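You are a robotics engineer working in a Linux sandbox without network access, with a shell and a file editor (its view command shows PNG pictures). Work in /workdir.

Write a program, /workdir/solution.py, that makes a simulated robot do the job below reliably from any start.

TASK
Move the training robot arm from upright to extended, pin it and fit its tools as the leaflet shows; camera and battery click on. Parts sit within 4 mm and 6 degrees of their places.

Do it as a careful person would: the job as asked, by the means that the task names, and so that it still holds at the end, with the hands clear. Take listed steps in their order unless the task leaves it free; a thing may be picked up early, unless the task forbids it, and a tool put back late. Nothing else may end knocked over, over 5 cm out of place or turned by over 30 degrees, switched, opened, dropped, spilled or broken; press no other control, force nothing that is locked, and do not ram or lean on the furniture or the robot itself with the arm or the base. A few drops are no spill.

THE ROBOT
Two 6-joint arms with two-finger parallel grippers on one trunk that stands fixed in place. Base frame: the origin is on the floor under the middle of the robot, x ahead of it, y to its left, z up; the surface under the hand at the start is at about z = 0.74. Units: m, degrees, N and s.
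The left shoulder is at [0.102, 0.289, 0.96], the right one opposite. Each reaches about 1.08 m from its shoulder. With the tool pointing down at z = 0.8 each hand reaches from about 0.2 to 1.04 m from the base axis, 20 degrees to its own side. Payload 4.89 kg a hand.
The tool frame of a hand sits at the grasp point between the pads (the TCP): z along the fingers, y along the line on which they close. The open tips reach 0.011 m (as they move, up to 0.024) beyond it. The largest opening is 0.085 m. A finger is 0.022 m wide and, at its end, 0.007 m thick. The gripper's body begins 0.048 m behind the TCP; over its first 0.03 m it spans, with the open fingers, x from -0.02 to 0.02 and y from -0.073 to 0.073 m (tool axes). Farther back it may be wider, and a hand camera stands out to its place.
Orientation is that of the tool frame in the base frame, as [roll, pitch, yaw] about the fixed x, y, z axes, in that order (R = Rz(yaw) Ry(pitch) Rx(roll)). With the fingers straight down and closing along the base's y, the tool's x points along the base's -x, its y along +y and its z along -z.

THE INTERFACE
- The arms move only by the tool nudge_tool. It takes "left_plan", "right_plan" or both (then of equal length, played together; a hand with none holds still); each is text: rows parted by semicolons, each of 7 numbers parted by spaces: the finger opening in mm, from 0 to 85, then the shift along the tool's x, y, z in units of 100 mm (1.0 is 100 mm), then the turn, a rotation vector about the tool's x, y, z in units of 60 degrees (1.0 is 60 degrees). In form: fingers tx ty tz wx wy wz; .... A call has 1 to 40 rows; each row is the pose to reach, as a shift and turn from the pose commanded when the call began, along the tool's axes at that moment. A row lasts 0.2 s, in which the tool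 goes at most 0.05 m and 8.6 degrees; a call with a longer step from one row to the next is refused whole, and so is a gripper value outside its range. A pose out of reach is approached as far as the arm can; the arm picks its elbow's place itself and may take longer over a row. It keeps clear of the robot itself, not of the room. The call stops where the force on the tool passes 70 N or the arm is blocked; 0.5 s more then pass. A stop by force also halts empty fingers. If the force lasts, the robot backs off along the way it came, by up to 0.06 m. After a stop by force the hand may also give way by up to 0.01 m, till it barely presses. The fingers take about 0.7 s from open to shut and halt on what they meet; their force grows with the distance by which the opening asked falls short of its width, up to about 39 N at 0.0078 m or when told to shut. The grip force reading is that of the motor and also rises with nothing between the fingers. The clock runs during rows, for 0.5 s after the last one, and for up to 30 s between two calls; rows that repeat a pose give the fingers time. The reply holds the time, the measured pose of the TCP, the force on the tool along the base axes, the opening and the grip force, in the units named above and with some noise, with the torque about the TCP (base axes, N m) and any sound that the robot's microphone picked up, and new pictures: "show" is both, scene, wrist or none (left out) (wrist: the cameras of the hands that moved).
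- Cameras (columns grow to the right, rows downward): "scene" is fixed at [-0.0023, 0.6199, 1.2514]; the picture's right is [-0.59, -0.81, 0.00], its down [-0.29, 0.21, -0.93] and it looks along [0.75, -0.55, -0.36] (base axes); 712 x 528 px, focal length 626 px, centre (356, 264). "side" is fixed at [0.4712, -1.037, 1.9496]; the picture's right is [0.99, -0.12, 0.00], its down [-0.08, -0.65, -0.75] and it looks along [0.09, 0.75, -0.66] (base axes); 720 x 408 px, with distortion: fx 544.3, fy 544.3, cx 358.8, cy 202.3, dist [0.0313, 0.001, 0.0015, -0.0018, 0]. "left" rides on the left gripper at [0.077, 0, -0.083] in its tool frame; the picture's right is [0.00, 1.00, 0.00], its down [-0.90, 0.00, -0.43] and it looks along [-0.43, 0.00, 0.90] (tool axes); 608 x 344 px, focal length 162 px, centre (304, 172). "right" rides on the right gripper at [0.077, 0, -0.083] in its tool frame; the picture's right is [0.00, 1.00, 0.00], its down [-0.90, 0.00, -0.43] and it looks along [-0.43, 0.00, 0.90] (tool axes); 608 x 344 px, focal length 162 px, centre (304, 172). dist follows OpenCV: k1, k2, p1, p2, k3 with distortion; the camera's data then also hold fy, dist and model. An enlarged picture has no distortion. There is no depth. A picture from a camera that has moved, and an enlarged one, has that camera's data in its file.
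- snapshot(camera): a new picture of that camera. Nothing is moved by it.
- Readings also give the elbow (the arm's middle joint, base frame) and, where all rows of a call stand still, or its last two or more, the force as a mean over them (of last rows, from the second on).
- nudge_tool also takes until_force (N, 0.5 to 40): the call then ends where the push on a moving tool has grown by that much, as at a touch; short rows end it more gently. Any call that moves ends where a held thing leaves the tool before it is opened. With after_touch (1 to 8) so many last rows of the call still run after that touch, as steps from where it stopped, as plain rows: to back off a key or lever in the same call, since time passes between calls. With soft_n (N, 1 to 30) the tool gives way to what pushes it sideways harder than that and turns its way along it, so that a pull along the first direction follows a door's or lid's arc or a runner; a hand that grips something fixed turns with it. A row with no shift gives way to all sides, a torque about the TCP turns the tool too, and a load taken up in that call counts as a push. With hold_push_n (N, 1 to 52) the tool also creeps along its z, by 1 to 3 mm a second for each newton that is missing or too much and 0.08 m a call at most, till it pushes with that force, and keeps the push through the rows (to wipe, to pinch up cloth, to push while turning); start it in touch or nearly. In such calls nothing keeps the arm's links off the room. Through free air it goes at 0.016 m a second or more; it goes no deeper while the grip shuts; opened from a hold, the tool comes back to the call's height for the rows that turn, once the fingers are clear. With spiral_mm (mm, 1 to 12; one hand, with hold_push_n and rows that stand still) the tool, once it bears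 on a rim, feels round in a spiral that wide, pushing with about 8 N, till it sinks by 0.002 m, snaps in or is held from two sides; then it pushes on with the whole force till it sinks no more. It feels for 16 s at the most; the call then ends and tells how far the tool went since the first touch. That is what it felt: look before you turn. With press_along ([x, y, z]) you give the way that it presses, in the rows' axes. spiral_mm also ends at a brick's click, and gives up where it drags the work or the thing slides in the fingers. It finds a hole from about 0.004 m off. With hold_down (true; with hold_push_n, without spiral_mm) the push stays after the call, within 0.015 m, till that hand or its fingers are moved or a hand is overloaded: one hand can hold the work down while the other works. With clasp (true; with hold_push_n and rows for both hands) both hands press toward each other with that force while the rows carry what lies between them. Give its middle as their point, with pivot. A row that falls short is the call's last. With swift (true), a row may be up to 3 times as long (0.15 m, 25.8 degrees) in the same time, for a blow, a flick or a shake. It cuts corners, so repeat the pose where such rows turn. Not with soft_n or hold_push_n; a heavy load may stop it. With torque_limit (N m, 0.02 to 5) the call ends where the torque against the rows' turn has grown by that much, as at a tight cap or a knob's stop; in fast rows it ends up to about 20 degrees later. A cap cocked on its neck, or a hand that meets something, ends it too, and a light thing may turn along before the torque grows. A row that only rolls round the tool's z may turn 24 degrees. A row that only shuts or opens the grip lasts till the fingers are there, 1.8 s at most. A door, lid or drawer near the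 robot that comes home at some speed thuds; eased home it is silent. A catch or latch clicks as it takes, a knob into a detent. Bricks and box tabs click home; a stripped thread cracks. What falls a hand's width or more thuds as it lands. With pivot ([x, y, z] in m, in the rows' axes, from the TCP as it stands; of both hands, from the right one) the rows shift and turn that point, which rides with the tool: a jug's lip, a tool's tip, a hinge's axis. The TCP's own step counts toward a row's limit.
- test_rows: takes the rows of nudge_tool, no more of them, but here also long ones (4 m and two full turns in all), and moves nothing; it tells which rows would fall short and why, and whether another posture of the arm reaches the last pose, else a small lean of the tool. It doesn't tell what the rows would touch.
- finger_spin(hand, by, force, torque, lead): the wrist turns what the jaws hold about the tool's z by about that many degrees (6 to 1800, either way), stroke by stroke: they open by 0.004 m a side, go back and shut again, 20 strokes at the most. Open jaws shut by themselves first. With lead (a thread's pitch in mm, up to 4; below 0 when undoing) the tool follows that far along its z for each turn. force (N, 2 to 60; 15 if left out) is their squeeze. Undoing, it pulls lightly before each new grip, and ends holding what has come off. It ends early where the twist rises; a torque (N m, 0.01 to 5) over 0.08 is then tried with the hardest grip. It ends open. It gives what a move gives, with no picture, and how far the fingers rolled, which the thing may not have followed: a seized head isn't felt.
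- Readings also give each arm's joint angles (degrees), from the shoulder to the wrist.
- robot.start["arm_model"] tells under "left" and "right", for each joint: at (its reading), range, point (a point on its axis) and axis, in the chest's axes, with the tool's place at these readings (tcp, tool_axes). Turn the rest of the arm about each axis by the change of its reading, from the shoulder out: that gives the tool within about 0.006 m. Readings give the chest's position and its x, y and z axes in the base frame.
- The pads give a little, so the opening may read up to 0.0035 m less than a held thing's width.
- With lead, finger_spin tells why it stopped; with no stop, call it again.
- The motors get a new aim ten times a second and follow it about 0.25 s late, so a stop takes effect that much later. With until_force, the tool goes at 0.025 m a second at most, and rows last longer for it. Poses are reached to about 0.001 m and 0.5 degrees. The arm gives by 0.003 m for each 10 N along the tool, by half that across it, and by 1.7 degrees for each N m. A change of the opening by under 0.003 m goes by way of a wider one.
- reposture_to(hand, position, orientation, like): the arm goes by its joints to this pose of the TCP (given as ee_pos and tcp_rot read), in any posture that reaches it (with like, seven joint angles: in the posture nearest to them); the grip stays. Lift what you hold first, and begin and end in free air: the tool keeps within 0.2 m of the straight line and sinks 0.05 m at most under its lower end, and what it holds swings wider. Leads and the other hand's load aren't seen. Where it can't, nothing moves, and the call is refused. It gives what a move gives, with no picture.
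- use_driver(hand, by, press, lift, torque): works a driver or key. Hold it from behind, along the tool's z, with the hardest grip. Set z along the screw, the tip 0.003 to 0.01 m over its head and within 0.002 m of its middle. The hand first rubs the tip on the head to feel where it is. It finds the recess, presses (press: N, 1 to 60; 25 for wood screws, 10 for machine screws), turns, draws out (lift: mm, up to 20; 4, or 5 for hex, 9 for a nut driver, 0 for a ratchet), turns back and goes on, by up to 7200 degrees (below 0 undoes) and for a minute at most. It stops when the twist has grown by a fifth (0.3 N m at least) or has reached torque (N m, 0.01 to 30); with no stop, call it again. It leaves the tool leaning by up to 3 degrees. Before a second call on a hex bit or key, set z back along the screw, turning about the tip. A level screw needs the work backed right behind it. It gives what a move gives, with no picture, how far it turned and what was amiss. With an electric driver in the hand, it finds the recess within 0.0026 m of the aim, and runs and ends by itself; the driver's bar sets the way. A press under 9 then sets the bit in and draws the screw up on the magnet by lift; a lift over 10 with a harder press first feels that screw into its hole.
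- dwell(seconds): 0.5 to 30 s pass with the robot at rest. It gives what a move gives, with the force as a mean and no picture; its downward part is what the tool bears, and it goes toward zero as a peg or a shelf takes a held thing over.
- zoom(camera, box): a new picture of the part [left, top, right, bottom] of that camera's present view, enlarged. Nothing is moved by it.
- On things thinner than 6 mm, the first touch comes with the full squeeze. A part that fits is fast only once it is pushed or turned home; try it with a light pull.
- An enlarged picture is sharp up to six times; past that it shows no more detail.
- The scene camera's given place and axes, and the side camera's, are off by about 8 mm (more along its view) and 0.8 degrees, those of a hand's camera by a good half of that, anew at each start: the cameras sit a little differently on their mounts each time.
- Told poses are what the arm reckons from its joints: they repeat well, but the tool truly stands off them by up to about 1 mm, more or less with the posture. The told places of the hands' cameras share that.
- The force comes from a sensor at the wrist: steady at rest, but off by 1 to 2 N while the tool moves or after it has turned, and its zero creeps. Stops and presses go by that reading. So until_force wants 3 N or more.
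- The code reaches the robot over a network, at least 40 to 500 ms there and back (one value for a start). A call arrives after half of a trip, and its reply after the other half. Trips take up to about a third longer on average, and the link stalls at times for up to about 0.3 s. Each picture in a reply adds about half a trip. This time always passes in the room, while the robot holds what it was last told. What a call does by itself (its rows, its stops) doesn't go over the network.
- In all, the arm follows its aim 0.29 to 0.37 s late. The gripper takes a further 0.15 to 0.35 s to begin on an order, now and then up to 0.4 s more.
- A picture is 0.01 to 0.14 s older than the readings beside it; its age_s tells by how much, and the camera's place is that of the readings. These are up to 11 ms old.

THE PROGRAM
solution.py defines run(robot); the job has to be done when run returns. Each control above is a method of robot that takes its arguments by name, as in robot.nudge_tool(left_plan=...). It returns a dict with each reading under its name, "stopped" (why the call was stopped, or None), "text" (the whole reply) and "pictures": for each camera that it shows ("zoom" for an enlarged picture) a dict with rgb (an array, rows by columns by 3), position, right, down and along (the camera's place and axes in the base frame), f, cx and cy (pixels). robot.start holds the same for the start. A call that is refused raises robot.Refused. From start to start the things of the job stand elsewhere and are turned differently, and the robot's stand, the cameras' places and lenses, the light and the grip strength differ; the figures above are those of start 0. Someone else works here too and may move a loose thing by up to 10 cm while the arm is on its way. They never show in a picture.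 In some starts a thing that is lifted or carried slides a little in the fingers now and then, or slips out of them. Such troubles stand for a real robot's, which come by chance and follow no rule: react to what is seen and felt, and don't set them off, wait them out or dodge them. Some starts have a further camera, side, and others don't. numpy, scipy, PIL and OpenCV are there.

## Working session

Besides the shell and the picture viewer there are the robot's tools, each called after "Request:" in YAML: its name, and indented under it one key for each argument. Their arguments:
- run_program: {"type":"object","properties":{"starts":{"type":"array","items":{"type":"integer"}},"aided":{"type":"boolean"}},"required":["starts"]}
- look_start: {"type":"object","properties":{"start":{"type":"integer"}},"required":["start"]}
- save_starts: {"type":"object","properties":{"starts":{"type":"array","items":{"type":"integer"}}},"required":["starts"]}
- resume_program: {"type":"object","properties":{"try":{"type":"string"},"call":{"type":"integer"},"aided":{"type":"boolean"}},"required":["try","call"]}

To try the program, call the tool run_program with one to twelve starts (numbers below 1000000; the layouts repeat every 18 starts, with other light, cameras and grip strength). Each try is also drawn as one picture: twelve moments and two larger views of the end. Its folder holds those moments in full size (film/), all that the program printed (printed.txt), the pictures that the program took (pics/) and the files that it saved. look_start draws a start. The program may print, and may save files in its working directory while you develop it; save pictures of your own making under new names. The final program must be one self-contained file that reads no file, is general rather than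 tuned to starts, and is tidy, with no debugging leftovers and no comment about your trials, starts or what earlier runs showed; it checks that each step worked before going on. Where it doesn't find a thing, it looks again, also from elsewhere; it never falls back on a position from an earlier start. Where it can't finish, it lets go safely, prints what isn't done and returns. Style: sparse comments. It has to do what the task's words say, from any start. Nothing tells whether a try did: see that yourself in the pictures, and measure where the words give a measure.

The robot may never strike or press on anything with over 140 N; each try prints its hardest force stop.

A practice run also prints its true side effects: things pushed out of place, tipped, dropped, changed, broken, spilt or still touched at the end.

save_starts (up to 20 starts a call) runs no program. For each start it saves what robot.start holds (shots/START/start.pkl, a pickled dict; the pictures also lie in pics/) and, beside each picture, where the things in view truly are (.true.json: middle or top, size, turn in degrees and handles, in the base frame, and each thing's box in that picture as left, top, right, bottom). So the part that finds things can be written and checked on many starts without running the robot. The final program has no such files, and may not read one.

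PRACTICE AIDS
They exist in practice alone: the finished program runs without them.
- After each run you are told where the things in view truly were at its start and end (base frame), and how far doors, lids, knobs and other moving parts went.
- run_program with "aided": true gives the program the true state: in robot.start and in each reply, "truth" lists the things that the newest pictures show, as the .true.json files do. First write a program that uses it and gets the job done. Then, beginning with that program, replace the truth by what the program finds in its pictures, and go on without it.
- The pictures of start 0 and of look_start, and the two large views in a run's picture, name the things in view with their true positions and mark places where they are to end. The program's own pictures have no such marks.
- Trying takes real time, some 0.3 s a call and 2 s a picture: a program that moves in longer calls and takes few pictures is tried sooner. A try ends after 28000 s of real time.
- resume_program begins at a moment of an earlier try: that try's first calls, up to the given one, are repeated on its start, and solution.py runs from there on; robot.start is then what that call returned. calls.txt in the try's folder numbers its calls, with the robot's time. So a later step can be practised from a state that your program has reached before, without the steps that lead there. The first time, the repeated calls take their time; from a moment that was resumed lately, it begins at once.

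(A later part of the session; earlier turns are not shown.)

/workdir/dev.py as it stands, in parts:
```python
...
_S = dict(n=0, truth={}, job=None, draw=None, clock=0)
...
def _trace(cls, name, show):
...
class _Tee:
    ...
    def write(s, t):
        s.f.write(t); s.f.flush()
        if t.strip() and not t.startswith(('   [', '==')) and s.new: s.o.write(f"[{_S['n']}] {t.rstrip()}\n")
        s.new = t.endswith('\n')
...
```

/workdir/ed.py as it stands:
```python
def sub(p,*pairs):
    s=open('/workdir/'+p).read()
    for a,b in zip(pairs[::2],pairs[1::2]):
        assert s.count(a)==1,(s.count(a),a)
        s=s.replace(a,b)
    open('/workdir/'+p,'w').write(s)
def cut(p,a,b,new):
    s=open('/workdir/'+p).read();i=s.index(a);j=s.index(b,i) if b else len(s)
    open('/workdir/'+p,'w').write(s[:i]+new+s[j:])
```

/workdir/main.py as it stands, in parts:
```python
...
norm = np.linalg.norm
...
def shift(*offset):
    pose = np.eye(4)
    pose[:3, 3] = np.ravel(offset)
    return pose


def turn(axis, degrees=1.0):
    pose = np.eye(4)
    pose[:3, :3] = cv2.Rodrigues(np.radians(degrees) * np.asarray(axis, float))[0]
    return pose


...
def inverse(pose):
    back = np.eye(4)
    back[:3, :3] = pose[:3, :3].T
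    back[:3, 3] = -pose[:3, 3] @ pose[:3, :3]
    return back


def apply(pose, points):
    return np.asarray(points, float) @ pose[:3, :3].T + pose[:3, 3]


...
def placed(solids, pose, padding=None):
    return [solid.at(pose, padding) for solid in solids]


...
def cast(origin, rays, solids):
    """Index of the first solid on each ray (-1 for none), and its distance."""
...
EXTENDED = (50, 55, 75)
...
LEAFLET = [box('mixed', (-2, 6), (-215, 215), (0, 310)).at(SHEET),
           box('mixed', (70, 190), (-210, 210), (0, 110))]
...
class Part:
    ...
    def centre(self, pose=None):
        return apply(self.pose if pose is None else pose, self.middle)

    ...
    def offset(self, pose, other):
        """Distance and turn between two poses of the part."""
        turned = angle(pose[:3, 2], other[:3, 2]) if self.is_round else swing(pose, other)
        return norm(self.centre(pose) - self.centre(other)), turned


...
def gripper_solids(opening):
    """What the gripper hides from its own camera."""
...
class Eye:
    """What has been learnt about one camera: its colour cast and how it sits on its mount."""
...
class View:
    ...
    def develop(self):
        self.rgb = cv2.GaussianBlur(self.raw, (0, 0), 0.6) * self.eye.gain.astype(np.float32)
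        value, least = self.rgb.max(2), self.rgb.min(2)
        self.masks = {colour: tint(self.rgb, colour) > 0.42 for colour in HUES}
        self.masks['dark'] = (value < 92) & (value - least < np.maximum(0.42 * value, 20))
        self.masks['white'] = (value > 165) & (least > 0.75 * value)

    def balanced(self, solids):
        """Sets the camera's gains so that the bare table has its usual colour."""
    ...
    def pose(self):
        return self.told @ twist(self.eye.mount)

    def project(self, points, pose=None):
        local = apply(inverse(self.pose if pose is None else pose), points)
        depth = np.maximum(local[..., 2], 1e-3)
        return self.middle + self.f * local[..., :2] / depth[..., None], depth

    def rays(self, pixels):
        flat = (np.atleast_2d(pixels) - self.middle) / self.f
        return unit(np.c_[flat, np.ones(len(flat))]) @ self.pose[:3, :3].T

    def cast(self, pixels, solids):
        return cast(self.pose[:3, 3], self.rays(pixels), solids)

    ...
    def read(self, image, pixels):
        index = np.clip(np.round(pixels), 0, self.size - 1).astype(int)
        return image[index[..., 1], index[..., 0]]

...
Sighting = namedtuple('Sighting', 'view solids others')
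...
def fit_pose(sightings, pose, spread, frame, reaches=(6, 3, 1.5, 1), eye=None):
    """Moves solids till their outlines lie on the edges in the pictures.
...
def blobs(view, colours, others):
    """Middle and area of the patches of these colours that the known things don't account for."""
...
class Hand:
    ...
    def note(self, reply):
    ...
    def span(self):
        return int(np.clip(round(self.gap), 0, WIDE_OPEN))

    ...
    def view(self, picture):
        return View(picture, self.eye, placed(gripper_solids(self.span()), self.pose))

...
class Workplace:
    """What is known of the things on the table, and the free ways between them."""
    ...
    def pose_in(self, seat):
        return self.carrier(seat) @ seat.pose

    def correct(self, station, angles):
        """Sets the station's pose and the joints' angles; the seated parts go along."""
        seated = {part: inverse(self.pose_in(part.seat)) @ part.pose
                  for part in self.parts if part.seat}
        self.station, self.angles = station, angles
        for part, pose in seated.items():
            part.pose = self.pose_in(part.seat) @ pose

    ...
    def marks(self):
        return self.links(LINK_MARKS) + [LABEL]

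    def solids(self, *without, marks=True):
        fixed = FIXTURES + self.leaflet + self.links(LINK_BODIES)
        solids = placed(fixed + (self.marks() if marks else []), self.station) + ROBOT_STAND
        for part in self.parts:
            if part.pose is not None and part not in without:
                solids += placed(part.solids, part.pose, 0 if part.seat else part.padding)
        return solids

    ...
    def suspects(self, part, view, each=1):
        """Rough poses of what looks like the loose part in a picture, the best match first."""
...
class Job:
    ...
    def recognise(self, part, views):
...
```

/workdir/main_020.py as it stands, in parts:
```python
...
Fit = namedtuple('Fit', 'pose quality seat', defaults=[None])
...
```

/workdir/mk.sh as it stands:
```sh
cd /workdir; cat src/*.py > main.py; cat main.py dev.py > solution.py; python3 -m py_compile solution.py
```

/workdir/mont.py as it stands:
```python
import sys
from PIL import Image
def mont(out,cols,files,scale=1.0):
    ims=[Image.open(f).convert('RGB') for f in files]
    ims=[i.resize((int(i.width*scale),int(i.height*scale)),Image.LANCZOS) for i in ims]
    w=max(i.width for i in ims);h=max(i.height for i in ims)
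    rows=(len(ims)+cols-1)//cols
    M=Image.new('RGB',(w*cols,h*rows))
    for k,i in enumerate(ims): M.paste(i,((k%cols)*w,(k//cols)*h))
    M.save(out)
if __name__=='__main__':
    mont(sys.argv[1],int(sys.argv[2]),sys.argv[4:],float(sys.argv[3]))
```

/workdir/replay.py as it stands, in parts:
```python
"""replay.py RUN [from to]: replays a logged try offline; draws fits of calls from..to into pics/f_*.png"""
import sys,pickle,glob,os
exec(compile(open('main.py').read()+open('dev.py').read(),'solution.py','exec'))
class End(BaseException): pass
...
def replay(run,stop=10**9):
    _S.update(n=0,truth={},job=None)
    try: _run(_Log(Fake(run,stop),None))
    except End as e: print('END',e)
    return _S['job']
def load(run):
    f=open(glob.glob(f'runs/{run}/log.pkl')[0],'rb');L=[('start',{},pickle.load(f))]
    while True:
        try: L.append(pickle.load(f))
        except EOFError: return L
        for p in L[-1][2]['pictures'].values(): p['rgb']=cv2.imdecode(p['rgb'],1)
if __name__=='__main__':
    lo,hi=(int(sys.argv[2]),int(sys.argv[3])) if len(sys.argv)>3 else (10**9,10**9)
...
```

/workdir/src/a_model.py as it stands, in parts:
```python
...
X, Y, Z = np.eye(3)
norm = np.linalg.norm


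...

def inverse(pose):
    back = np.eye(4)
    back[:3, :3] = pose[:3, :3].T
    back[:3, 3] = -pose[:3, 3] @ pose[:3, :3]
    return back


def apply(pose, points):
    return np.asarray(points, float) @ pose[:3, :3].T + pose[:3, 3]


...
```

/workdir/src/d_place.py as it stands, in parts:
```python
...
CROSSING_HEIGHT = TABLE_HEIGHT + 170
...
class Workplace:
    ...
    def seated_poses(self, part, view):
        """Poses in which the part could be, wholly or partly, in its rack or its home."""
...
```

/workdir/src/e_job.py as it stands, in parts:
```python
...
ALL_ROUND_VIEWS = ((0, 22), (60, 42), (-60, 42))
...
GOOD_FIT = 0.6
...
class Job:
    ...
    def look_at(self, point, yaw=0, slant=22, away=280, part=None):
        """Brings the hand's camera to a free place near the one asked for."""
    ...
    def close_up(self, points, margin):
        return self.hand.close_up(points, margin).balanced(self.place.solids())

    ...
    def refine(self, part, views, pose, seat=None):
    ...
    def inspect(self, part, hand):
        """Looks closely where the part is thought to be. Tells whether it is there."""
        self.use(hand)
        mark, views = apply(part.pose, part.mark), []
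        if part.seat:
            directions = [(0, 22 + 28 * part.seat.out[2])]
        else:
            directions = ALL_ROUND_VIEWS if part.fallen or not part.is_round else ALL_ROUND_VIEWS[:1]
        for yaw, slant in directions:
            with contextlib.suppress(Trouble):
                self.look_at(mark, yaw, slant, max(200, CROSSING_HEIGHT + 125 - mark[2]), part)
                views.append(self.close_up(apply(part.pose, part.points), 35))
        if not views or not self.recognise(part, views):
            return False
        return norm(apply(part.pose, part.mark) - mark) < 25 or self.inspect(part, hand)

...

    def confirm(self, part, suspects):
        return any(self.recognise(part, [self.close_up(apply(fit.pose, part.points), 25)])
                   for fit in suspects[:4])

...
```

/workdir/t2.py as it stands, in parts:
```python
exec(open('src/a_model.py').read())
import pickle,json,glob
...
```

Request:
run_program:
  starts: [32,38,39,40,41,42,43,44,45,46]
  aided: true

```text
start 32: the program ran to its end; ended at 448 s after 217 calls; force stops 0; side effects: none; picture: runs/021_start32/film.png
truly, at the start (base frame, m): lock pin middle [0.697, 0.615, 0.774], turned -90.0 degrees; lock pin middle [0.697, 0.565, 0.774], turned -90.0 degrees; lock pin middle [0.697, 0.515, 0.774], turned -90.0 degrees; model nutrunner middle [0.558, 0.019, 0.816], turned 10.0 degrees; round battery middle [0.598, 0.072, 0.755], turned -171.0 degrees; vision camera middle [0.525, 0.096, 0.754], turned -134.0 degrees; wrist ring middle [0.71, 0.408, 1.095], turned to -0.0 degrees (shut 0.0, open 75.0); forearm middle [0.738, 0.401, 1.024], turned to -0.0 degrees (shut 0.0, open 55.0); upper arm middle [0.71, 0.4, 0.895], turned to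 -0.0 degrees (shut 0.0, open 50.0)
truly, at the end (base frame, m): lock pin middle [0.705, 0.418, 0.835], turned -90.0 degrees; lock pin middle [0.705, 0.294, 0.936], turned -90.0 degrees; lock pin middle [0.705, 0.17, 0.898], turned -90.0 degrees; model nutrunner middle [0.71, 0.115, 0.877], turned 11.0 degrees; round battery middle [0.71, 0.115, 0.961], turned -164.0 degrees; vision camera middle [0.738, 0.223, 0.937], turned -90.0 degrees
truly, parts that move: wrist ring turns from 0 (shut) to 75 (open) degrees: -0 at the start, -0 to 75 on the way, 75 at the end; forearm turns from 0 (shut) to 55 (open) degrees: -0 at the start, -0 to 55 on the way, 55 at the end; upper arm turns from 0 (shut) to 50 (open) degrees: -0 at the start, -0 to 50 on the way, 50 at the end
[216] The arm is extended and pinned, and its tools are fitted.

start 38: the program ran to its end; ended at 544 s after 238 calls; force stops 0; side effects: none; picture: runs/021_start38/film.png
truly, at the start (base frame, m): lock pin middle [0.547, 0.215, 0.774], turned -90.0 degrees; lock pin middle [0.547, 0.165, 0.774], turned -90.0 degrees; lock pin middle [0.547, 0.115, 0.774], turned -90.0 degrees; model nutrunner middle [0.441, -0.306, 0.816], turned -153.0 degrees; round battery middle [0.347, -0.145, 0.755], turned 171.0 degrees; vision camera middle [0.374, 0.014, 0.754], turned -99.0 degrees; wrist ring middle [0.56, 0.008, 1.095], turned to -0.0 degrees (shut 0.0, open 75.0); forearm middle [0.588, 0.001, 1.024], turned to -0.0 degrees (shut 0.0, open 55.0); leaflet middle [0.751, 0.19, 0.873], turned -75.0 degrees; upper arm middle [0.56, 0.0, 0.895], turned to -0.0 degrees (shut 0.0, open 50.0)
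truly, at the end (base frame, m): lock pin middle [0.555, 0.018, 0.835], turned -90.0 degrees; lock pin middle [0.555, -0.106, 0.936], turned -90.0 degrees; lock pin middle [0.555, -0.23, 0.898], turned -90.0 degrees; model nutrunner middle [0.56, -0.285, 0.877], turned -152.0 degrees; round battery middle [0.56, -0.285, 0.961], turned 168.0 degrees; vision camera middle [0.588, -0.177, 0.937], turned -90.0 degrees
truly, parts that move: wrist ring turns from 0 (shut) to 75 (open) degrees: -0 at the start, -0 to 75 on the way, 75 at the end; forearm turns from 0 (shut) to 55 (open) degrees: -0 at the start, -0 to 55 on the way, 55 at the end; upper arm turns from 0 (shut) to 50 (open) degrees: -0 at the start, -0 to 50 on the way, 50 at the end
[237] The arm is extended and pinned, and its tools are fitted.

start 39: the program ran to its end; ended at 492 s after 223 calls; force stops 0; side effects: none; picture: runs/021_start39/film.png
truly, at the start (base frame, m): lock pin middle [0.497, 0.165, 0.774], turned -90.0 degrees; lock pin middle [0.497, 0.115, 0.774], turned -90.0 degrees; lock pin middle [0.497, 0.065, 0.774], turned -90.0 degrees; model nutrunner middle [0.439, -0.203, 0.816], turned -65.0 degrees; round battery middle [0.35, -0.417, 0.755], turned 103.0 degrees; vision camera middle [0.308, -0.357, 0.754], turned -106.0 degrees; forearm middle [0.538, -0.049, 1.024], turned to -0.0 degrees (shut 0.0, open 55.0); wrist ring middle [0.51, -0.042, 1.095], turned to -0.0 degrees (shut 0.0, open 75.0); upper arm middle [0.51, -0.05, 0.895], turned to -0.0 degrees (shut 0.0, open 50.0); leaflet middle [0.732, 0.261, 0.873], turned -96.0 degrees
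truly, at the end (base frame, m): lock pin middle [0.505, -0.032, 0.835], turned -90.0 degrees; lock pin middle [0.505, -0.156, 0.936], turned -90.0 degrees; lock pin middle [0.505, -0.28, 0.898], turned -90.0 degrees; model nutrunner middle [0.51, -0.335, 0.877], turned -69.0 degrees; round battery middle [0.51, -0.335, 0.961], turned 104.0 degrees; vision camera middle [0.538, -0.227, 0.937], turned -90.0 degrees
truly, parts that move: forearm turns from 0 (shut) to 55 (open) degrees: -0 at the start, -0 to 55 on the way, 55 at the end; wrist ring turns from 0 (shut) to 75 (open) degrees: -0 at the start, -0 to 75 on the way, 75 at the end; upper arm turns from 0 (shut) to 50 (open) degrees: -0 at the start, -0 to 50 on the way, 50 at the end
[222] The arm is extended and pinned, and its tools are fitted.

start 40: the program ran to its end; ended at 474 s after 223 calls; force stops 0; side effects: none; picture: runs/021_start40/film.png
truly, at the start (base frame, m): lock pin middle [0.857, -0.27, 0.774], turned -135.0 degrees; lock pin middle [0.822, -0.305, 0.774], turned -135.0 degrees; lock pin middle [0.786, -0.341, 0.774], turned -135.0 degrees; model nutrunner middle [0.39, -0.738, 0.816], turned 66.0 degrees; round battery middle [0.666, -0.253, 0.755], turned 154.0 degrees; vision camera middle [0.51, -0.484, 0.754], turned 85.0 degrees; wrist ring middle [0.72, -0.425, 1.095], turned to -0.0 degrees (shut 0.0, open 75.0); forearm middle [0.735, -0.45, 1.024], turned to -0.0 degrees (shut 0.0, open 55.0); upper arm middle [0.714, -0.431, 0.895], turned to -0.0 degrees (shut 0.0, open 50.0)
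truly, at the end (base frame, m): lock pin middle [0.723, -0.415, 0.835], turned -135.0 degrees; lock pin middle [0.636, -0.502, 0.936], turned -135.0 degrees; lock pin middle [0.548, -0.59, 0.898], turned -135.0 degrees; model nutrunner middle [0.513, -0.632, 0.877], turned 66.0 degrees; round battery middle [0.513, -0.632, 0.961], turned 150.0 degrees; vision camera middle [0.609, -0.576, 0.937], turned -135.0 degrees; wrist ring middle [0.544, -0.602, 0.881], turned to 75.0 degrees (shut 0.0, open 75.0)
truly, parts that move: wrist ring turns from 0 (shut) to 75 (open) degrees: -0 at the start, -0 to 75 on the way, 75 at the end; forearm turns from 0 (shut) to 55 (open) degrees: -0 at the start, -0 to 55 on the way, 55 at the end; upper arm turns from 0 (shut) to 50 (open) degrees: -0 at the start, -0 to 50 on the way, 50 at the end
[222] The arm is extended and pinned, and its tools are fitted.

start 41: the program ran to its end; ended at 526 s after 238 calls; force stops 0; side effects: none; picture: runs/021_start41/film.png
truly, at the start (base frame, m): lock pin middle [0.447, 0.265, 0.774], turned -90.0 degrees; lock pin middle [0.447, 0.215, 0.774], turned -90.0 degrees; lock pin middle [0.447, 0.165, 0.774], turned -90.0 degrees; model nutrunner middle [0.271, -0.234, 0.816], turned -50.0 degrees; round battery middle [0.24, -0.125, 0.755], turned -27.0 degrees; vision camera middle [0.29, 0.061, 0.754], turned -66.0 degrees; wrist ring middle [0.46, 0.058, 1.095], turned to -0.0 degrees (shut 0.0, open 75.0); forearm middle [0.488, 0.051, 1.024], turned to -0.0 degrees (shut 0.0, open 55.0); upper arm middle [0.46, 0.05, 0.895], turned to -0.0 degrees (shut 0.0, open 50.0); leaflet middle [0.805, 0.323, 0.873], turned -90.0 degrees
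truly, at the end (base frame, m): lock pin middle [0.455, 0.068, 0.835], turned -90.0 degrees; lock pin middle [0.455, -0.055, 0.936], turned -90.0 degrees; lock pin middle [0.455, -0.18, 0.898], turned -90.0 degrees; model nutrunner middle [0.46, -0.235, 0.877], turned -58.0 degrees; round battery middle [0.46, -0.235, 0.961], turned -22.0 degrees; vision camera middle [0.488, -0.127, 0.937], turned -90.0 degrees
truly, parts that move: wrist ring turns from 0 (shut) to 75 (open) degrees: -0 at the start, -0 to 75 on the way, 75 at the end; forearm turns from 0 (shut) to 55 (open) degrees: -0 at the start, -0 to 55 on the way, 55 at the end; upper arm turns from 0 (shut) to 50 (open) degrees: -0 at the start, -0 to 50 on the way, 50 at the end
[237] The arm is extended and pinned, and its tools are fitted.

start 42: the program ran to its end; ended at 610 s after 237 calls; force stops 0; side effects: none; picture: runs/021_start42/film.png
truly, at the start (base frame, m): lock pin middle [0.747, 0.265, 0.774], turned -90.0 degrees; lock pin middle [0.747, 0.215, 0.774], turned -90.0 degrees; lock pin middle [0.747, 0.165, 0.774], turned -90.0 degrees; model nutrunner middle [0.576, -0.085, 0.816], turned 82.0 degrees; round battery middle [0.643, -0.282, 0.755], turned 89.0 degrees; vision camera middle [0.646, -0.178, 0.754], turned -122.0 degrees; wrist ring middle [0.76, 0.058, 1.095], turned to -0.0 degrees (shut 0.0, open 75.0); forearm middle [0.788, 0.051, 1.024], turned to -0.0 degrees (shut 0.0, open 55.0); upper arm middle [0.76, 0.05, 0.895], turned to -0.0 degrees (shut 0.0, open 50.0); leaflet middle [1.018, 0.32, 0.873], turned -92.0 degrees
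truly, at the end (base frame, m): lock pin middle [0.755, 0.068, 0.835], turned -90.0 degrees; lock pin middle [0.754, -0.055, 0.936], turned -90.0 degrees; lock pin middle [0.755, -0.18, 0.898], turned -90.0 degrees; model nutrunner middle [0.76, -0.235, 0.877], turned 81.0 degrees; round battery middle [0.76, -0.235, 0.961], turned 94.0 degrees; vision camera middle [0.788, -0.127, 0.937], turned -91.0 degrees
truly, parts that move: wrist ring turns from 0 (shut) to 75 (open) degrees: -0 at the start, -0 to 75 on the way, 75 at the end; forearm turns from 0 (shut) to 55 (open) degrees: -0 at the start, -0 to 55 on the way, 55 at the end; upper arm turns from 0 (shut) to 50 (open) degrees: -0 at the start, -0 to 50 on the way, 50 at the end
[235] The arm is extended and pinned, and its tools are fitted.

start 43: the program ran to its end; ended at 536 s after 236 calls; force stops 0; side effects: none; picture: runs/021_start43/film.png
truly, at the start (base frame, m): lock pin middle [0.447, 0.265, 0.774], turned -90.0 degrees; lock pin middle [0.447, 0.215, 0.774], turned -90.0 degrees; lock pin middle [0.447, 0.165, 0.774], turned -90.0 degrees; model nutrunner middle [0.357, -0.24, 0.816], turned -20.0 degrees; round battery middle [0.349, -0.11, 0.755], turned 170.0 degrees; vision camera middle [0.289, -0.018, 0.754], turned 28.0 degrees; forearm middle [0.488, 0.051, 1.024], turned to -0.0 degrees (shut 0.0, open 55.0); wrist ring middle [0.46, 0.058, 1.095], turned to -0.0 degrees (shut 0.0, open 75.0); upper arm middle [0.46, 0.05, 0.895], turned to -0.0 degrees (shut 0.0, open 50.0); leaflet middle [0.763, 0.23, 0.873], turned -86.0 degrees
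truly, at the end (base frame, m): lock pin middle [0.455, 0.068, 0.835], turned -90.0 degrees; lock pin middle [0.455, -0.056, 0.936], turned -90.0 degrees; lock pin middle [0.455, -0.18, 0.898], turned -90.0 degrees; model nutrunner middle [0.46, -0.235, 0.877], turned -23.0 degrees; round battery middle [0.46, -0.235, 0.961], turned 169.0 degrees; vision camera middle [0.488, -0.127, 0.937], turned -90.0 degrees
truly, parts that move: forearm turns from 0 (shut) to 55 (open) degrees: -0 at the start, -0 to 55 on the way, 55 at the end; wrist ring turns from 0 (shut) to 75 (open) degrees: -0 at the start, -0 to 75 on the way, 75 at the end; upper arm turns from 0 (shut) to 50 (open) degrees: -0 at the start, -0 to 50 on the way, 50 at the end
[235] The arm is extended and pinned, and its tools are fitted.

start 44: the program ran to its end; ended at 534 s after 232 calls; force stops 0; side effects: none; picture: runs/021_start44/film.png
truly, at the start (base frame, m): lock pin middle [0.547, 0.365, 0.774], turned -90.0 degrees; lock pin middle [0.547, 0.315, 0.774], turned -90.0 degrees; lock pin middle [0.547, 0.265, 0.774], turned -90.0 degrees; model nutrunner middle [0.373, -0.071, 0.816], turned -58.0 degrees; round battery middle [0.625, -0.224, 0.755], turned 68.0 degrees; vision camera middle [0.404, 0.263, 0.754], turned 15.0 degrees; forearm middle [0.588, 0.151, 1.024], turned to -0.0 degrees (shut 0.0, open 55.0); wrist ring middle [0.56, 0.158, 1.095], turned to -0.0 degrees (shut 0.0, open 75.0); upper arm middle [0.56, 0.15, 0.895], turned to -0.0 degrees (shut 0.0, open 50.0); leaflet middle [0.744, 0.323, 0.873], turned -84.0 degrees
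truly, at the end (base frame, m): lock pin middle [0.554, 0.168, 0.835], turned -90.0 degrees; lock pin middle [0.555, 0.044, 0.936], turned -90.0 degrees; lock pin middle [0.555, -0.08, 0.898], turned -90.0 degrees; model nutrunner middle [0.56, -0.135, 0.877], turned -55.0 degrees; round battery middle [0.56, -0.135, 0.961], turned 90.0 degrees; vision camera middle [0.588, -0.027, 0.937], turned -90.0 degrees
truly, parts that move: forearm turns from 0 (shut) to 55 (open) degrees: -0 at the start, -0 to 55 on the way, 55 at the end; wrist ring turns from 0 (shut) to 75 (open) degrees: -0 at the start, -0 to 75 on the way, 75 at the end; upper arm turns from 0 (shut) to 50 (open) degrees: -0 at the start, -0 to 50 on the way, 50 at the end
[230] The arm is extended and pinned, and its tools are fitted.

start 45: the program ran to its end; ended at 583 s after 269 calls; force stops 0; side effects: none; picture: runs/021_start45/film.png
truly, at the start (base frame, m): lock pin middle [0.547, 0.265, 0.774], turned -90.0 degrees; lock pin middle [0.547, 0.215, 0.774], turned -90.0 degrees; lock pin middle [0.547, 0.165, 0.774], turned -90.0 degrees; model nutrunner middle [0.558, -0.366, 0.816], turned -79.0 degrees; round battery middle [0.449, -0.011, 0.755], turned 108.0 degrees; vision camera middle [0.612, -0.358, 0.754], turned -91.0 degrees; forearm middle [0.588, 0.051, 1.024], turned to -0.0 degrees (shut 0.0, open 55.0); wrist ring middle [0.56, 0.058, 1.095], turned to -0.0 degrees (shut 0.0, open 75.0); upper arm middle [0.56, 0.05, 0.895], turned to -0.0 degrees (shut 0.0, open 50.0); leaflet middle [0.869, 0.26, 0.873], turned -95.0 degrees
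truly, at the end (base frame, m): lock pin middle [0.555, 0.068, 0.835], turned -90.0 degrees; lock pin middle [0.555, -0.056, 0.936], turned -90.0 degrees; lock pin middle [0.555, -0.18, 0.898], turned -90.0 degrees; model nutrunner middle [0.56, -0.235, 0.877], turned -78.0 degrees; round battery middle [0.56, -0.235, 0.961], turned 114.0 degrees; vision camera middle [0.588, -0.127, 0.937], turned -91.0 degrees
truly, parts that move: forearm turns from 0 (shut) to 55 (open) degrees: -0 at the start, -0 to 55 on the way, 55 at the end; wrist ring turns from 0 (shut) to 75 (open) degrees: -0 at the start, -0 to 75 on the way, 75 at the end; upper arm turns from 0 (shut) to 50 (open) degrees: -0 at the start, -0 to 50 on the way, 50 at the end
[166] Trying again: the camera isn't where it was.
[268] The arm is extended and pinned, and its tools are fitted.

start 46: the program ran to its end; ended at 4311 s after 1907 calls; force stops 0; side effects: none; picture: runs/021_start46/film.png
truly, at the start (base frame, m): lock pin middle [0.647, 0.665, 0.774], turned -90.0 degrees; lock pin middle [0.647, 0.615, 0.774], turned -90.0 degrees; lock pin middle [0.647, 0.565, 0.774], turned -90.0 degrees; model nutrunner middle [0.536, 0.291, 0.816], turned 132.0 degrees; round battery middle [0.658, -0.051, 0.755], turned -98.0 degrees; vision camera middle [0.536, 0.601, 0.754], turned -134.0 degrees; wrist ring middle [0.66, 0.458, 1.095], turned to -0.0 degrees (shut 0.0, open 75.0); forearm middle [0.688, 0.451, 1.024], turned to -0.0 degrees (shut 0.0, open 55.0); upper arm middle [0.66, 0.45, 0.895], turned to -0.0 degrees (shut 0.0, open 50.0)
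truly, at the end (base frame, m): lock pin middle [0.655, 0.468, 0.835], turned -90.0 degrees; lock pin middle [0.655, 0.344, 0.936], turned -90.0 degrees; lock pin middle [0.655, 0.22, 0.898], turned -90.0 degrees; model nutrunner middle [0.66, 0.165, 0.877], turned 140.0 degrees; round battery middle [0.658, -0.051, 0.755], turned -98.0 degrees; vision camera middle [0.688, 0.273, 0.937], turned -91.0 degrees
truly, parts that move: wrist ring turns from 0 (shut) to 75 (open) degrees: -0 at the start, -0 to 75 on the way, 75 at the end; forearm turns from 0 (shut) to 55 (open) degrees: -0 at the start, -0 to 55 on the way, 55 at the end; upper arm turns from 0 (shut) to 50 (open) degrees: -0 at the start, -0 to 50 on the way, 50 at the end
[639] Trying again: the battery wasn't found.
[1134] Trying again: the battery wasn't found.
[1634] Trying again: the battery wasn't found.
[1835] Trying again: the training arm doesn't look as expected.
[1864] Trying again: the training arm doesn't look as expected.
[1884] Trying again: there is no free place to look from.
[1900] Trying again: there is no free place to look from.
[1906] Stopped: there is no free place to look from. Not done:
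```

```bash
cd /workdir; grep -E "battery" runs/021_start46/log.txt | cut -c4-150 | head -14; grep -E "measure_station" runs/021_start46/log.txt | awk 'NR%2==0' | cut -c4-190 | sed 's/fit measure_station//; s/d=.*station//' | awk 'NR<5 || NR%4==0' | head -24; python3 sm.py 021 6 | grep -v "^##.*zzz" | head -40
```

```text
[11] survey left camera None | nutrunner None | battery None (3.1s)
[51] fit recognise q=0.97 d=[-0.4 -1.2  0. ][ 0.   0.  -0.9] battery at [  -1.5 -501.2   14.7] err [ 1.1 -1.7 -0.1] yaw -0.9/-98.0 tilt 0.0/0
[51] fit recognise q=0.00 d=[0. 0. 0.][0. 0. 0.] battery at [ -48.8 -361.9   14.9] err [-46.2 137.6  -0.1] yaw 0.0/-98.0 tilt 0.0/0
[51] fit recognise q=0.05 d=[-0.6 -1.7  0. ][-0.   0.   4.2] battery at [ -44.6 -367.8   14.9] err [-42.  131.6  -0.1] yaw 4.2/-98.0 tilt 0.0/0
[51] recognise battery True views 1 seat False err [ 1.1 -1.7 -0.1] yaw -0.9/-98.0 tilt 0.0/0 from home [298.6   0.1] (0.2s)
[186] t=420.1 fit the battery
[188] fit recognise q=0.18 d=[ 5.8 -4.3 -0. ][ 0.  -0.   4.7] battery at [  -9.5 -500.3   14.7] err [-6.9 -0.8 -0.1] yaw 4.7/-98.0 tilt 0.0/0
[188] recognise battery False views 1 seat False  (0.1s)
[195] fit recognise q=0.18 d=[ 5.7 -4.1 -0. ][ 0.  -0.  -6.8] battery at [ -10.3 -500.1   14.7] err [-7.8 -0.7 -0.1] yaw -6.8/-98.0 tilt 0.0/0
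[195] recognise battery False views 1 seat False  (0.1s)
[197] fit recognise q=0.18 d=[ 5.5 -4.1 -0. ][ 0.  -0.  -8.7] battery at [ -10.1 -500.1   14.7] err [-7.5 -0.6 -0.1] yaw -8.7/-98.0 tilt 0.0/0
[197] recognise battery False views 1 seat False  (0.1s)
[199] recognise battery False views 1 seat False  (0.0s)
[201] recognise battery False views 1 seat False  (0.0s)
[10]  q=0.82  [660.8 448.5 739. ] [0.01, -0.05, 0.17] mount [-2.3, 1.94, -0.57, -0.37, 0.22, 0.59]
[46]  q=0.92  [660.5 448.4 739.4] [-0.09, 0.03, 0.01] mount [0.08, 2.97, -0.33, -0.28, -0.2, 0.78]
[246]  q=0.98  [660.4 450.3 740.6] [-0.09, 0.0, 0.11] mount [1.09, -1.06, 6.4, -0.02, -0.24, -0.22]
[265]  q=0.95  [660.4 448.3 740.1] [-0.08, 0.01, 0.05] mount [-0.11, 3.31, -0.75, -0.3, -0.15, 0.74]
[539]  q=0.95  [660.4 448.7 739.7] [-0.06, -0.02, 0.05] mount [0.06, 2.79, -0.59, -0.35, -0.14, 0.76]
[777]  q=0.93  [660.1 448.6 740. ] [-0.03, 0.03, 0.1] mount [-0.2, 3.32, -0.75, -0.26, -0.09, 0.74]
[1827]  q=0.18  [659.2 435.4 744.9] [-0.09, -0.24, 0.52] mount [1.75, 6.47, 21.44, 0.46, -0.6, -0.08]
[1884]  q=0.00  [662.5 404.8 762.4] [-0.65, -0.94, -4.19] mount [8.18, 7.22, 60.96, 1.13, -2.94, 3.29]
## 021_start32 calls 217 clock 448.1 cpu 25 home 0.3 1. 0.7 0.2 0.9 0.2
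   [114] recognise battery False views 1 seat False (0.1s)
## 021_start38 calls 238 clock 544.3 cpu 29 home 0.3 1.1 0.6 0.2 0.6 0.3
## 021_start39 calls 223 clock 491.7 cpu 27 home 0.3 0.9 0.6 0.2 0.6 0.4
   [51] recognise battery False views 1 seat False (0.2s)
## 021_start40 calls 223 clock 473.6 cpu 24 home 0.3 0.8 0.5 0.3 0.6 0.3
## 021_start41 calls 238 clock 526.2 cpu 32 home 0.4 0.9 0.5 0.6 1.4 1.2
## 021_start42 calls 237 clock 609.7 cpu 30 home 0.5 1.7 0.7 0.2 1. 0.3
## 021_start43 calls 236 clock 535.9 cpu 30 home 0.2 1.2 0.7 0.5 0.5 0.3
## 021_start44 calls 232 clock 533.8 cpu 28 home 0.7 1. 0.3 0.3 0.6 0.4
## 021_start45 calls 269 clock 582.9 cpu 36 home 0.4 0.7 0.5 0.6 0.5 0.5
   [48] recognise camera False views 1 seat False (0.4s)
   [163] TRUTH camera moved by [-21. -73. 0.] to [0.591, -0.431, 0.754] yaw tilt 0 tcp
   [165] fit aim q=0.00 d=[0. 0. 0.][0. 0. 0.] camera at [ 52.8 -406.7 14.6] err
   >> Trying again: the camera isn't where it was.
## 021_start46 calls 1907 clock 4311.0 cpu 431 home 298.8 843.6 298.6 299.3 298.7 298.5
   [188] recognise battery False views 1 seat False (0.1s)
   [195] recognise battery False views 1 seat False (0.1s)
   [197] recognise battery False views 1 seat False (0.1s)
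   [199] recognise battery False views 1 seat False (0.0s)
   [201] recognise battery False views 1 seat False (0.0s)
   [216] recognise battery False views 3 seat False (0.0s)
```

```bash
cd /workdir && export OMP_NUM_THREADS=1; python3 replay.py 021_start46 188 188 | tail -3 | cut -c1-150; grep -E "recognise battery True|take |use right" runs/021_start46/log.txt | cut -c4-130 | head -12; python3 - <<'EOF'
import io,contextlib
exec(open('replay.py').read().split("if __name__")[0])
V=[]
old=Job.close_up
def cu(s,*a): v=old(s,*a);V.append(v);return v
Job.close_up=cu
with contextlib.redirect_stdout(io.StringIO()): job=replay('021_start46',188)
v=V[-1];print(v.eye.gain)
M=np.zeros(v.raw.shape,np.uint8);M[v.masks['dark']]=(90,90,90);M[v.masks['orange']]=(0,140,255)
cv2.imwrite('pics/a0.png',cv2.resize(M,None,fx=2,fy=2))
part=job.tools[2];p=job.place
print(blobs(v,part.colours,p.solids(part))[:4],v.project(part.centre())[0])
for f in p.suspects(part,v,12): print(f.quality,apply(inverse(p.station),part.centre(f.pose)))
EOF
python3 mont.py pics/m.png 2 0.5 pics/f_188_0.png pics/a0.png
```

```text
   [188] fit recognise q=0.18 d=[ 5.8 -4.3 -0. ][ 0.  -0.   4.7] battery at [  -9.5 -500.3   14.7] err [-6.9 -0.8 -0.1] yaw 4.7/-98.0 tilt 0.0/0
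   [188] recognise battery False views 1 seat False  (0.1s)
END stop
[51] recognise battery True views 1 seat False err [ 1.1 -1.7 -0.1] yaw -0.9/-98.0 tilt 0.0/0 from home [298.6   0.1] (0.2s)
[53] take left pin width 18 cost 6.8 open 30 coords [ 23.3 614.2 786.7  -0.1  -1.6  -0. ] (0.4s)
[80] take left pin width 18 cost 7.6 open 40 coords [ 18.9 595.6 786.8  -0.1  -1.6   0. ] (0.4s)
[105] take left pin width 18 cost 5.5 open 40 coords [ 14.3 581.5 786.9  -0.   -1.7  -0.1] (0.3s)
[140] take left camera width 26 cost 4.2 open 48 coords [ 20.9 514.3 776.8  -0.    0.   46.5] (0.1s)
[165] take left nutrunner width 30 cost 0.1 open 52 coords [-15.4 494.2 879.3  -0.   -0.   -5.4] (0.1s)
[246] use right (1.7s)
[327] recognise battery True views 1 seat False err [ 1.1 -0.8  0.6] yaw -3.8/-98.0 tilt 0.0/0 from home [298.5   0.4] (0.2s)
[429] use right (1.7s)
[446] use right (0.0s)
[515] use right (1.9s)
[627] use right (1.7s)
[0.8 0.8 0.8]Traceback (most recent call last):
  File "<stdin>", line 12, in <module>
  File "solution.py", line 261, in centre
    return apply(self.pose if pose is None else pose, self.middle)
  File "solution.py", line 52, in apply
    return np.asarray(points, float) @ pose[:3, :3].T + pose[:3, 3]
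                                       ~~~~^^^^^^^^
TypeError: 'NoneType' object is not subscriptable
```

View /workdir/pics/m.png

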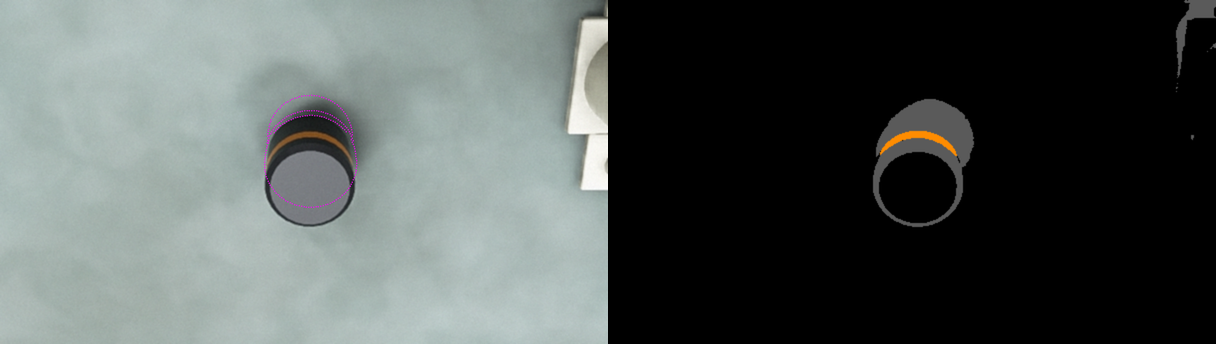

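```bash
cd /workdir && export OMP_NUM_THREADS=1; grep -E "^ *\[(17[6-9][0-9]|18[0-3][0-9])\]" runs/021_start46/log.txt | grep -v "fit recog" | cut -c4-170 | head -20; python3 - <<'EOF'
import pickle,cv2
f=open('runs/021_start46/log.pkl','rb');pickle.load(f);k=0
for i in range(1,1828):
    n,kw,r=pickle.load(f)
    if i>1818 and r['pictures']:
        cv2.imwrite(f'pics/a{k}.png',cv2.imdecode(list(r['pictures'].values())[0]['rgb'],1)[...,::-1]);k+=1;print(i,kw)
EOF
python3 mont.py pics/m.png 4 0.55 pics/a0.png pics/a1.png pics/a2.png pics/a3.png
```

```text
[1765] recognise battery False views 3 seat False  (0.4s)
[1770] use left (0.0s)
[1775] recognise battery False views 1 seat False  (0.2s)
[1779] recognise battery False views 3 seat False  (0.2s)
[1784] use left (0.0s)
[1791] recognise battery False views 1 seat False  (0.0s)
[1792] recognise battery False views 1 seat False  (0.0s)
[1797] recognise battery False views 3 seat False  (0.1s)
[1808] fit measure_station q=0.91 d=[ 0.7  1.  -0.9][ 0.  -0.1 -0.1] station [661.4 449.6 739.1] [-0.03, -0.08, -0.06] mount [1.05, -2.21, 7.96, -0.02, -0.35, -0.06]
[1808] fit measure_station q=0.93 d=[-0.6 -0.6  0.4][ 0.  -0.   0.1] station [660.9 449.1 739.5] [-0.02, -0.1, 0.06] mount [0.67, -2.24, 8.8, -0.04, -0.26, -0.16]
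[1808] use right (1.5s)
[1811] recognise battery False views 1 seat False  (0.1s)
[1817] recognise battery False views 3 seat False  (0.2s)
[1827] fit measure_station q=0.78 d=[-0.6 -2.9  1. ][-0.  -0.  -0.1] station [660.3 446.1 740.6] [-0.03, -0.1, 0.0] mount [0.05, 2.92, 3.59, -0.28, -0.18, 0.77]
[1827] fit measure_station q=0.18 d=[ -1.1 -10.7   4.3][-0.1 -0.1  0.5] station [659.2 435.4 744.9] [-0.09, -0.24, 0.52] mount [1.75, 6.47, 21.44, 0.46, -0.6, -0.08]
[1835] fit measure_station q=0.24 d=[  3.7 -11.1  11.1][-0.2 -0.5 -4.1] station [663.1 424.1 756.1] [-0.25, -0.72, -3.64] mount [4.08, 2.3, 25.29, -0.27, -1.29, 4.27]
[1835] fit measure_station q=0.00 d=[  0.7 -18.3   6. ][-0.4 -0.2 -0.5] station [662.5 404.8 762.4] [-0.65, -0.94, -4.19] mount [8.18, 7.22, 60.96, 1.13, -2.94, 3.29]
[1835] use left (0.0s)
1821 {'camera': 'left', 'box': [121, 92, 397, 248]}
1823 {'camera': 'left', 'box': [159, 85, 442, 245]}
1825 {'camera': 'left', 'box': [170, 56, 496, 240]}
1827 {'camera': 'left', 'box': [163, 101, 422, 247]}
```

View /workdir/pics/m.png

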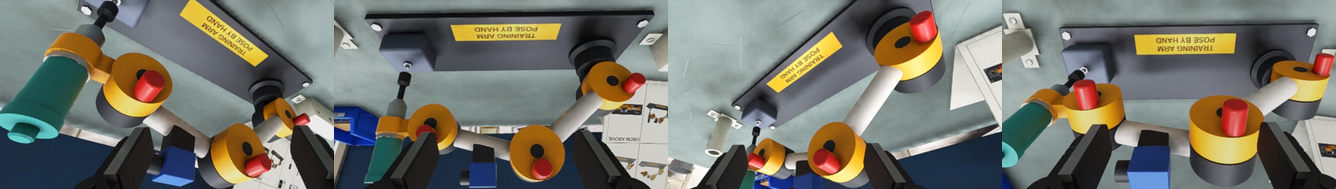

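```bash
cd /workdir && export OMP_NUM_THREADS=1; cat > t13.py <<'EOF'
import pickle,sys
import main as M
from main import *
np.set_printoptions(precision=1,suppress=True,linewidth=200)
f=open('runs/021_start46/log.pkl','rb')
class R: start=pickle.load(f)
job=Job(R);st=shift(660.9,449.1,739.5)@turn((-.02,-.1,.06))
p=job.place=Workplace(job.hands,st,job.pins+job.tools);p.angles=EXTENDED
for q in p.parts[:5]: q.seat,q.pose=q.home,p.pose_in(q.home)
h=job.hand;h.eye.mount=np.array([-0.2,3.32,-0.75,-0.26,-0.09,0.74]);views=[]
for i in range(1,1828):
    n,kw,r=pickle.load(f)
    if i>1818:
        if 'left_ee_pos' in r: h.note(r)
        if r['pictures']:
            P=r['pictures']['zoom'];P['rgb']=cv2.imdecode(P['rgb'],1);views.append(h.view(P).balanced(p.solids()));print(h.eye.gain*100)
old=np.linalg.solve
def solve(a,b):
    x=old(a,b);T.append(x);return x
np.linalg.solve=solve
for reaches in ((25,15,8),(5,3,1.5,1)):
    T=[]
    fit=fit_pose([Sighting(v,p.marks(),p.solids(marks=False)) for v in views],p.station,(20,20,3,.1,.1,4),p.station,reaches,h.eye)
    p.correct(fit.pose,p.angles);print(fit.quality,fit.pose[:3,3],h.eye.mount,np.array([t[1] for t in T]))
EOF
python3 t13.py; grep -E "measure_station" runs/02[01]*/log.txt runs/019*/log.txt | awk 'NR%2==1' | sed 's/.*q=\([0-9.]*\) d=\[\([^]]*\)\].*/\1 \2/' | awk '{d=sqrt($2*$2+$3*$3+$4*$4); if($1<0.7) print $1,d}' | sort | head -8 | tr '\n' ';'
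```

```text
[93.  91.7 88.4]
[94.2 92.9 90.1]
[77.6 77.  74.5]
[93.6 92.3 89.5]
0.9289563939245468 [660.6 448.6 739.6] [-0.1  2.6 -0.5 -0.4 -0.2  0.8] [ 0.7  0.   0.   0.  -0.2 -0.  -0.  -0.  -0.  -0.  -0.  -0. ]
0.9510763209393346 [660.2 448.5 739.5] [-0.4  2.6 -0.4 -0.3 -0.1  0.7] [ 0.  0. -0. -0. -0. -0. -0. -0.  0.  0.  0.  0.  0.  0.  0.  0.]
0.00 0;0.00 0;0.00 0;0.24 16.1279;0.60 10.0578;0.66 1.63707;0.66 9.90252;0.69 4.65296;
```

```bash
cd /workdir && export OMP_NUM_THREADS=1; cat > grab2.py <<'EOF'
"""grab2.py MAIN RUN..: stores recognise() calls made by inspect in recs/"""
import sys,io,contextlib
src=open('replay.py').read().split("if __name")[0].replace("'main.py'",repr(sys.argv[1]))
if sys.argv[1]<'main_021': src=src.replace("open('dev.py').read()","open('dev.py').read().replace(\"_trace(Job, 'read_joints'\",'(0').replace('pose_in(a[0].home)','station')")
exec(src)
old=Job.recognise
def rec(s,part,views):
    p=s.place;n=_S['n']
    st=dict(n=n,i=p.parts.index(part),fallen=part.fallen,station=p.station,angles=tuple(p.angles),leaflet=inverse(LEAFLET[0].pose@inverse(p.leaflet[0].pose)),who=sys._getframe(1).f_code.co_name,
        parts=[(q.pose,0 if not q.seat else 1 if q.seat is q.rack else 2) for q in p.parts],
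        views=[dict(rgb=cv2.imencode('.png',v.raw.astype(np.uint8))[1],f=v.f,middle=v.middle,told=v.told,gain=v.rgb.mean((0,1))/v.raw.mean((0,1)),mount=v.eye.mount.copy(),hand=v.hand) for v in views])
    r=old(s,part,views)
    st['result']=part.pose if r else None;st['truth']=[1000*np.array(t['centre']) for t in _S['truth'].get(part.name,[])]
    R.append(st);return r
Job.recognise=rec
ov=Hand.view
def view(s,pic): v=ov(s,pic);v.hand=(s.span(),s.pose);return v
Hand.view=view
os.makedirs('recs',exist_ok=True)
for r in sys.argv[2:]:
    R=[]
    with contextlib.redirect_stdout(io.StringIO()):
        try: replay(r,330)
        except Exception as e: print(r,repr(e),file=sys.stderr)
    pickle.dump(R,open(f'recs/{r}.pkl','wb'))
EOF
cat > rerec.py <<'EOF'
"""rerec.py k n [glare] [pattern]: re-runs recognise on recs/ (share k of n); prints changes"""
import sys,glob,pickle,time
from main import *
np.set_printoptions(precision=1,suppress=True,linewidth=200)
class Rb: start=pickle.load(open('shots/0/start.pkl','rb'))
def build(st,glare=0):
    job=Job(Rb);p=job.place=Workplace(job.hands,st['station'],job.pins+job.tools);p.angles=st['angles'];p.leaflet=placed(LEAFLET,st['leaflet'],15)
    for q,(pose,k) in zip(p.parts,st['parts']): q.pose,q.seat=pose,(None,q.rack,q.home)[k]
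    part=p.parts[st['i']];part.fallen=st['fallen'];views=[]
    for v in st['views']:
        e=Eye();e.gain,e.mount=v['gain'],v['mount'];T=v['told']
        w=View(dict(rgb=cv2.imdecode(v['rgb'],1),f=v['f'],cx=v['middle'][0]+.5,cy=v['middle'][1]+.5,right=T[:3,0],down=T[:3,1],along=T[:3,2],position=T[:3,3]/1000),e,placed(gripper_solids(v['hand'][0]),v['hand'][1]))
        if glare and not views and st['result'] is not None:
            px=np.argwhere(np.ones(w.size));first,d=w.cast(px,placed(part.solids,st['result']));ok=first>=0;px=px[ok]
            z=(w.pose[:3,3]+w.rays(px)*d[ok,None])[:,2];px=px[z>apply(st['result'],part.points)[:,2].max()-.3]
            w.raw[px[:,1],px[:,0]]=np.minimum(w.raw[px[:,1],px[:,0]]+glare,255);w.develop()
        views.append(w)
    return job,part,views
if __name__=='__main__':
    k,n=int(sys.argv[1]),int(sys.argv[2]);glare=int(sys.argv[3]) if len(sys.argv)>3 else 0;N=0;t0=time.time()
    for f in sorted(glob.glob(f'recs/{sys.argv[4] if len(sys.argv)>4 else ""}*.pkl'))[k::n]:
        for st in pickle.load(open(f,'rb')):
            if glare and (st['i'] not in(3,5) or st['result'] is None or st['who']!='inspect'): continue
            job,part,views=build(st,glare);r=job.recognise(part,views);N+=1;o=st['result']
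            err=min([norm(part.centre()-t) for t in st['truth']]+[999]) if r else -1
            off=part.offset(part.pose,o) if r and o is not None else (0,0)
            if r!=(o is not None) or off[0]>1.5 or off[1]>4: print(f[5:-4],st['n'],st['who'],part.name,len(views),'fallen'*part.fallen,o is not None,'->',r,f'err {err:.1f}',np.array(off))
    print(N,'calls',round(time.time()-t0),'s')
EOF
(python3 grab2.py main_018.py $(cd runs; ls -d 019*) & (python3 grab2.py main_021.py $(cd runs; ls -d 021*)); wait) ; ls recs | wc -l
```

```text
22
```

```bash
cd /workdir && export OMP_NUM_THREADS=1; (python3 grab2.py main_020.py 020_start3{0,1,2,3} & python3 grab2.py main_020.py 020_start3{4,5,6,7}; wait); python3 - <<'EOF'
from ed import *
cut('src/a_model.py',"def inverse(pose):","def apply(","")
sub('src/a_model.py',"norm = np.linalg.norm\n","norm, inverse = np.linalg.norm, np.linalg.inv\n")
cut('src/e_job.py',"        if part.seat:\n            directions","    def confirm(",
'''        enough = 1 if part.seat or part.is_round and not part.fallen else len(ALL_ROUND_VIEWS)
        directions = ALL_ROUND_VIEWS
        if part.seat:
            directions = [(yaw, 22 + 28 * part.seat.out[2]) for yaw in (0, 40, -40)]
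        for count, (yaw, slant) in enumerate(directions, 1):
            with contextlib.suppress(Trouble):
                self.look_at(mark, yaw, slant, max(200, CROSSING_HEIGHT + 125 - mark[2]), part)
                views.append(self.close_up(apply(part.pose, part.points), 35))
            if count >= enough and views and self.recognise(part, views[-enough:]):
                return norm(apply(part.pose, part.mark) - mark) < 25 or self.inspect(part, hand)
        return False

    def recognise(self, part, views):
        for guesses in self.place.guesses(part, views):
            fits = best_first([self.refine(part, views, rough.pose, rough.seat) for rough in guesses],
                              GOOD_FIT)
            if fits:
                part.pose, _, part.seat = fits[0]
                return True
        return False

''')
open('src/d_place.py','a').write('''
    def guesses(self, part, views):
        """Batches of rough poses, the likeliest first. Glare and shadows can put them well off."""
        yield self.seated_poses(part, views[0])
        suspects = []
        for fit in best_first(fit for view in views for fit in self.suspects(part, view, 12)[:10]):
            if all(np.any(part.offset(fit.pose, old.pose) > np.array([3, 20])) for old in suspects):
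                suspects.append(fit)
        yield suspects
        yield [Fit(shift(apply(turn(Z, bearing), 8 * X)) @ fit.pose, 0)
               for fit in suspects[:2] for bearing in range(0, 360, 60)]
''')
EOF
sh mk.sh; (timeout 400 python3 rerec.py 0 2 > o1.txt & timeout 400 python3 rerec.py 1 2 > o2.txt; wait); cat o1.txt o2.txt
```

```text
019_start26 68 <genexpr> nutrunner 1  False -> True err 3.1 [0 0]
019_start26 69 <genexpr> nutrunner 1  False -> True err 2.1 [0 0]
020_start32 100 inspect pin 1  False -> True err 2.0 [0 0]
020_start32 107 inspect pin 1  False -> True err 1.9 [0 0]
020_start32 109 inspect pin 1  False -> True err 2.1 [0 0]
020_start36 51 <genexpr> battery 1  False -> True err 1.5 [0 0]
332 calls 124 s
019_start23 143 inspect camera 3  False -> True err 0.3 [0 0]
021_start46 188 inspect battery 1  False -> True err 1.2 [0 0]
021_start46 195 inspect battery 1  False -> True err 1.2 [0 0]
021_start46 197 inspect battery 1  False -> True err 1.4 [0 0]
337 calls 123 s
```

```bash
cd /workdir && export OMP_NUM_THREADS=1; (timeout 500 python3 rerec.py 0 1 70 > o1.txt & timeout 500 python3 rerec.py 0 1 130 > o2.txt; wait); cat o1.txt | tail -15; wc -l o2.txt; tail -25 o2.txt; grep -E "\[(199|201)\]" runs/021_start46/log.txt | head -3
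```

```text
019_start20 209 inspect battery 1  True -> False err -1.0 [0 0]
019_start22 234 inspect battery 1  True -> False err -1.0 [0 0]
019_start23 212 inspect battery 1  True -> False err -1.0 [0 0]
021_start38 207 inspect battery 1  True -> False err -1.0 [0 0]
021_start40 192 inspect battery 1  True -> False err -1.0 [0 0]
021_start41 207 inspect battery 1  True -> False err -1.0 [0 0]
021_start44 200 inspect battery 1  True -> False err -1.0 [0 0]
124 calls 80 s
6 o2.txt
019_start20 209 inspect battery 1  True -> False err -1.0 [0 0]
019_start22 234 inspect battery 1  True -> False err -1.0 [0 0]
019_start23 212 inspect battery 1  True -> False err -1.0 [0 0]
021_start38 207 inspect battery 1  True -> False err -1.0 [0 0]
021_start40 192 inspect battery 1  True -> False err -1.0 [0 0]
124 calls 78 s
   [199] recognise battery False views 1 seat False  (0.0s)
   [199] use left (0.0s)
   [201] recognise battery False views 1 seat False  (0.0s)
```

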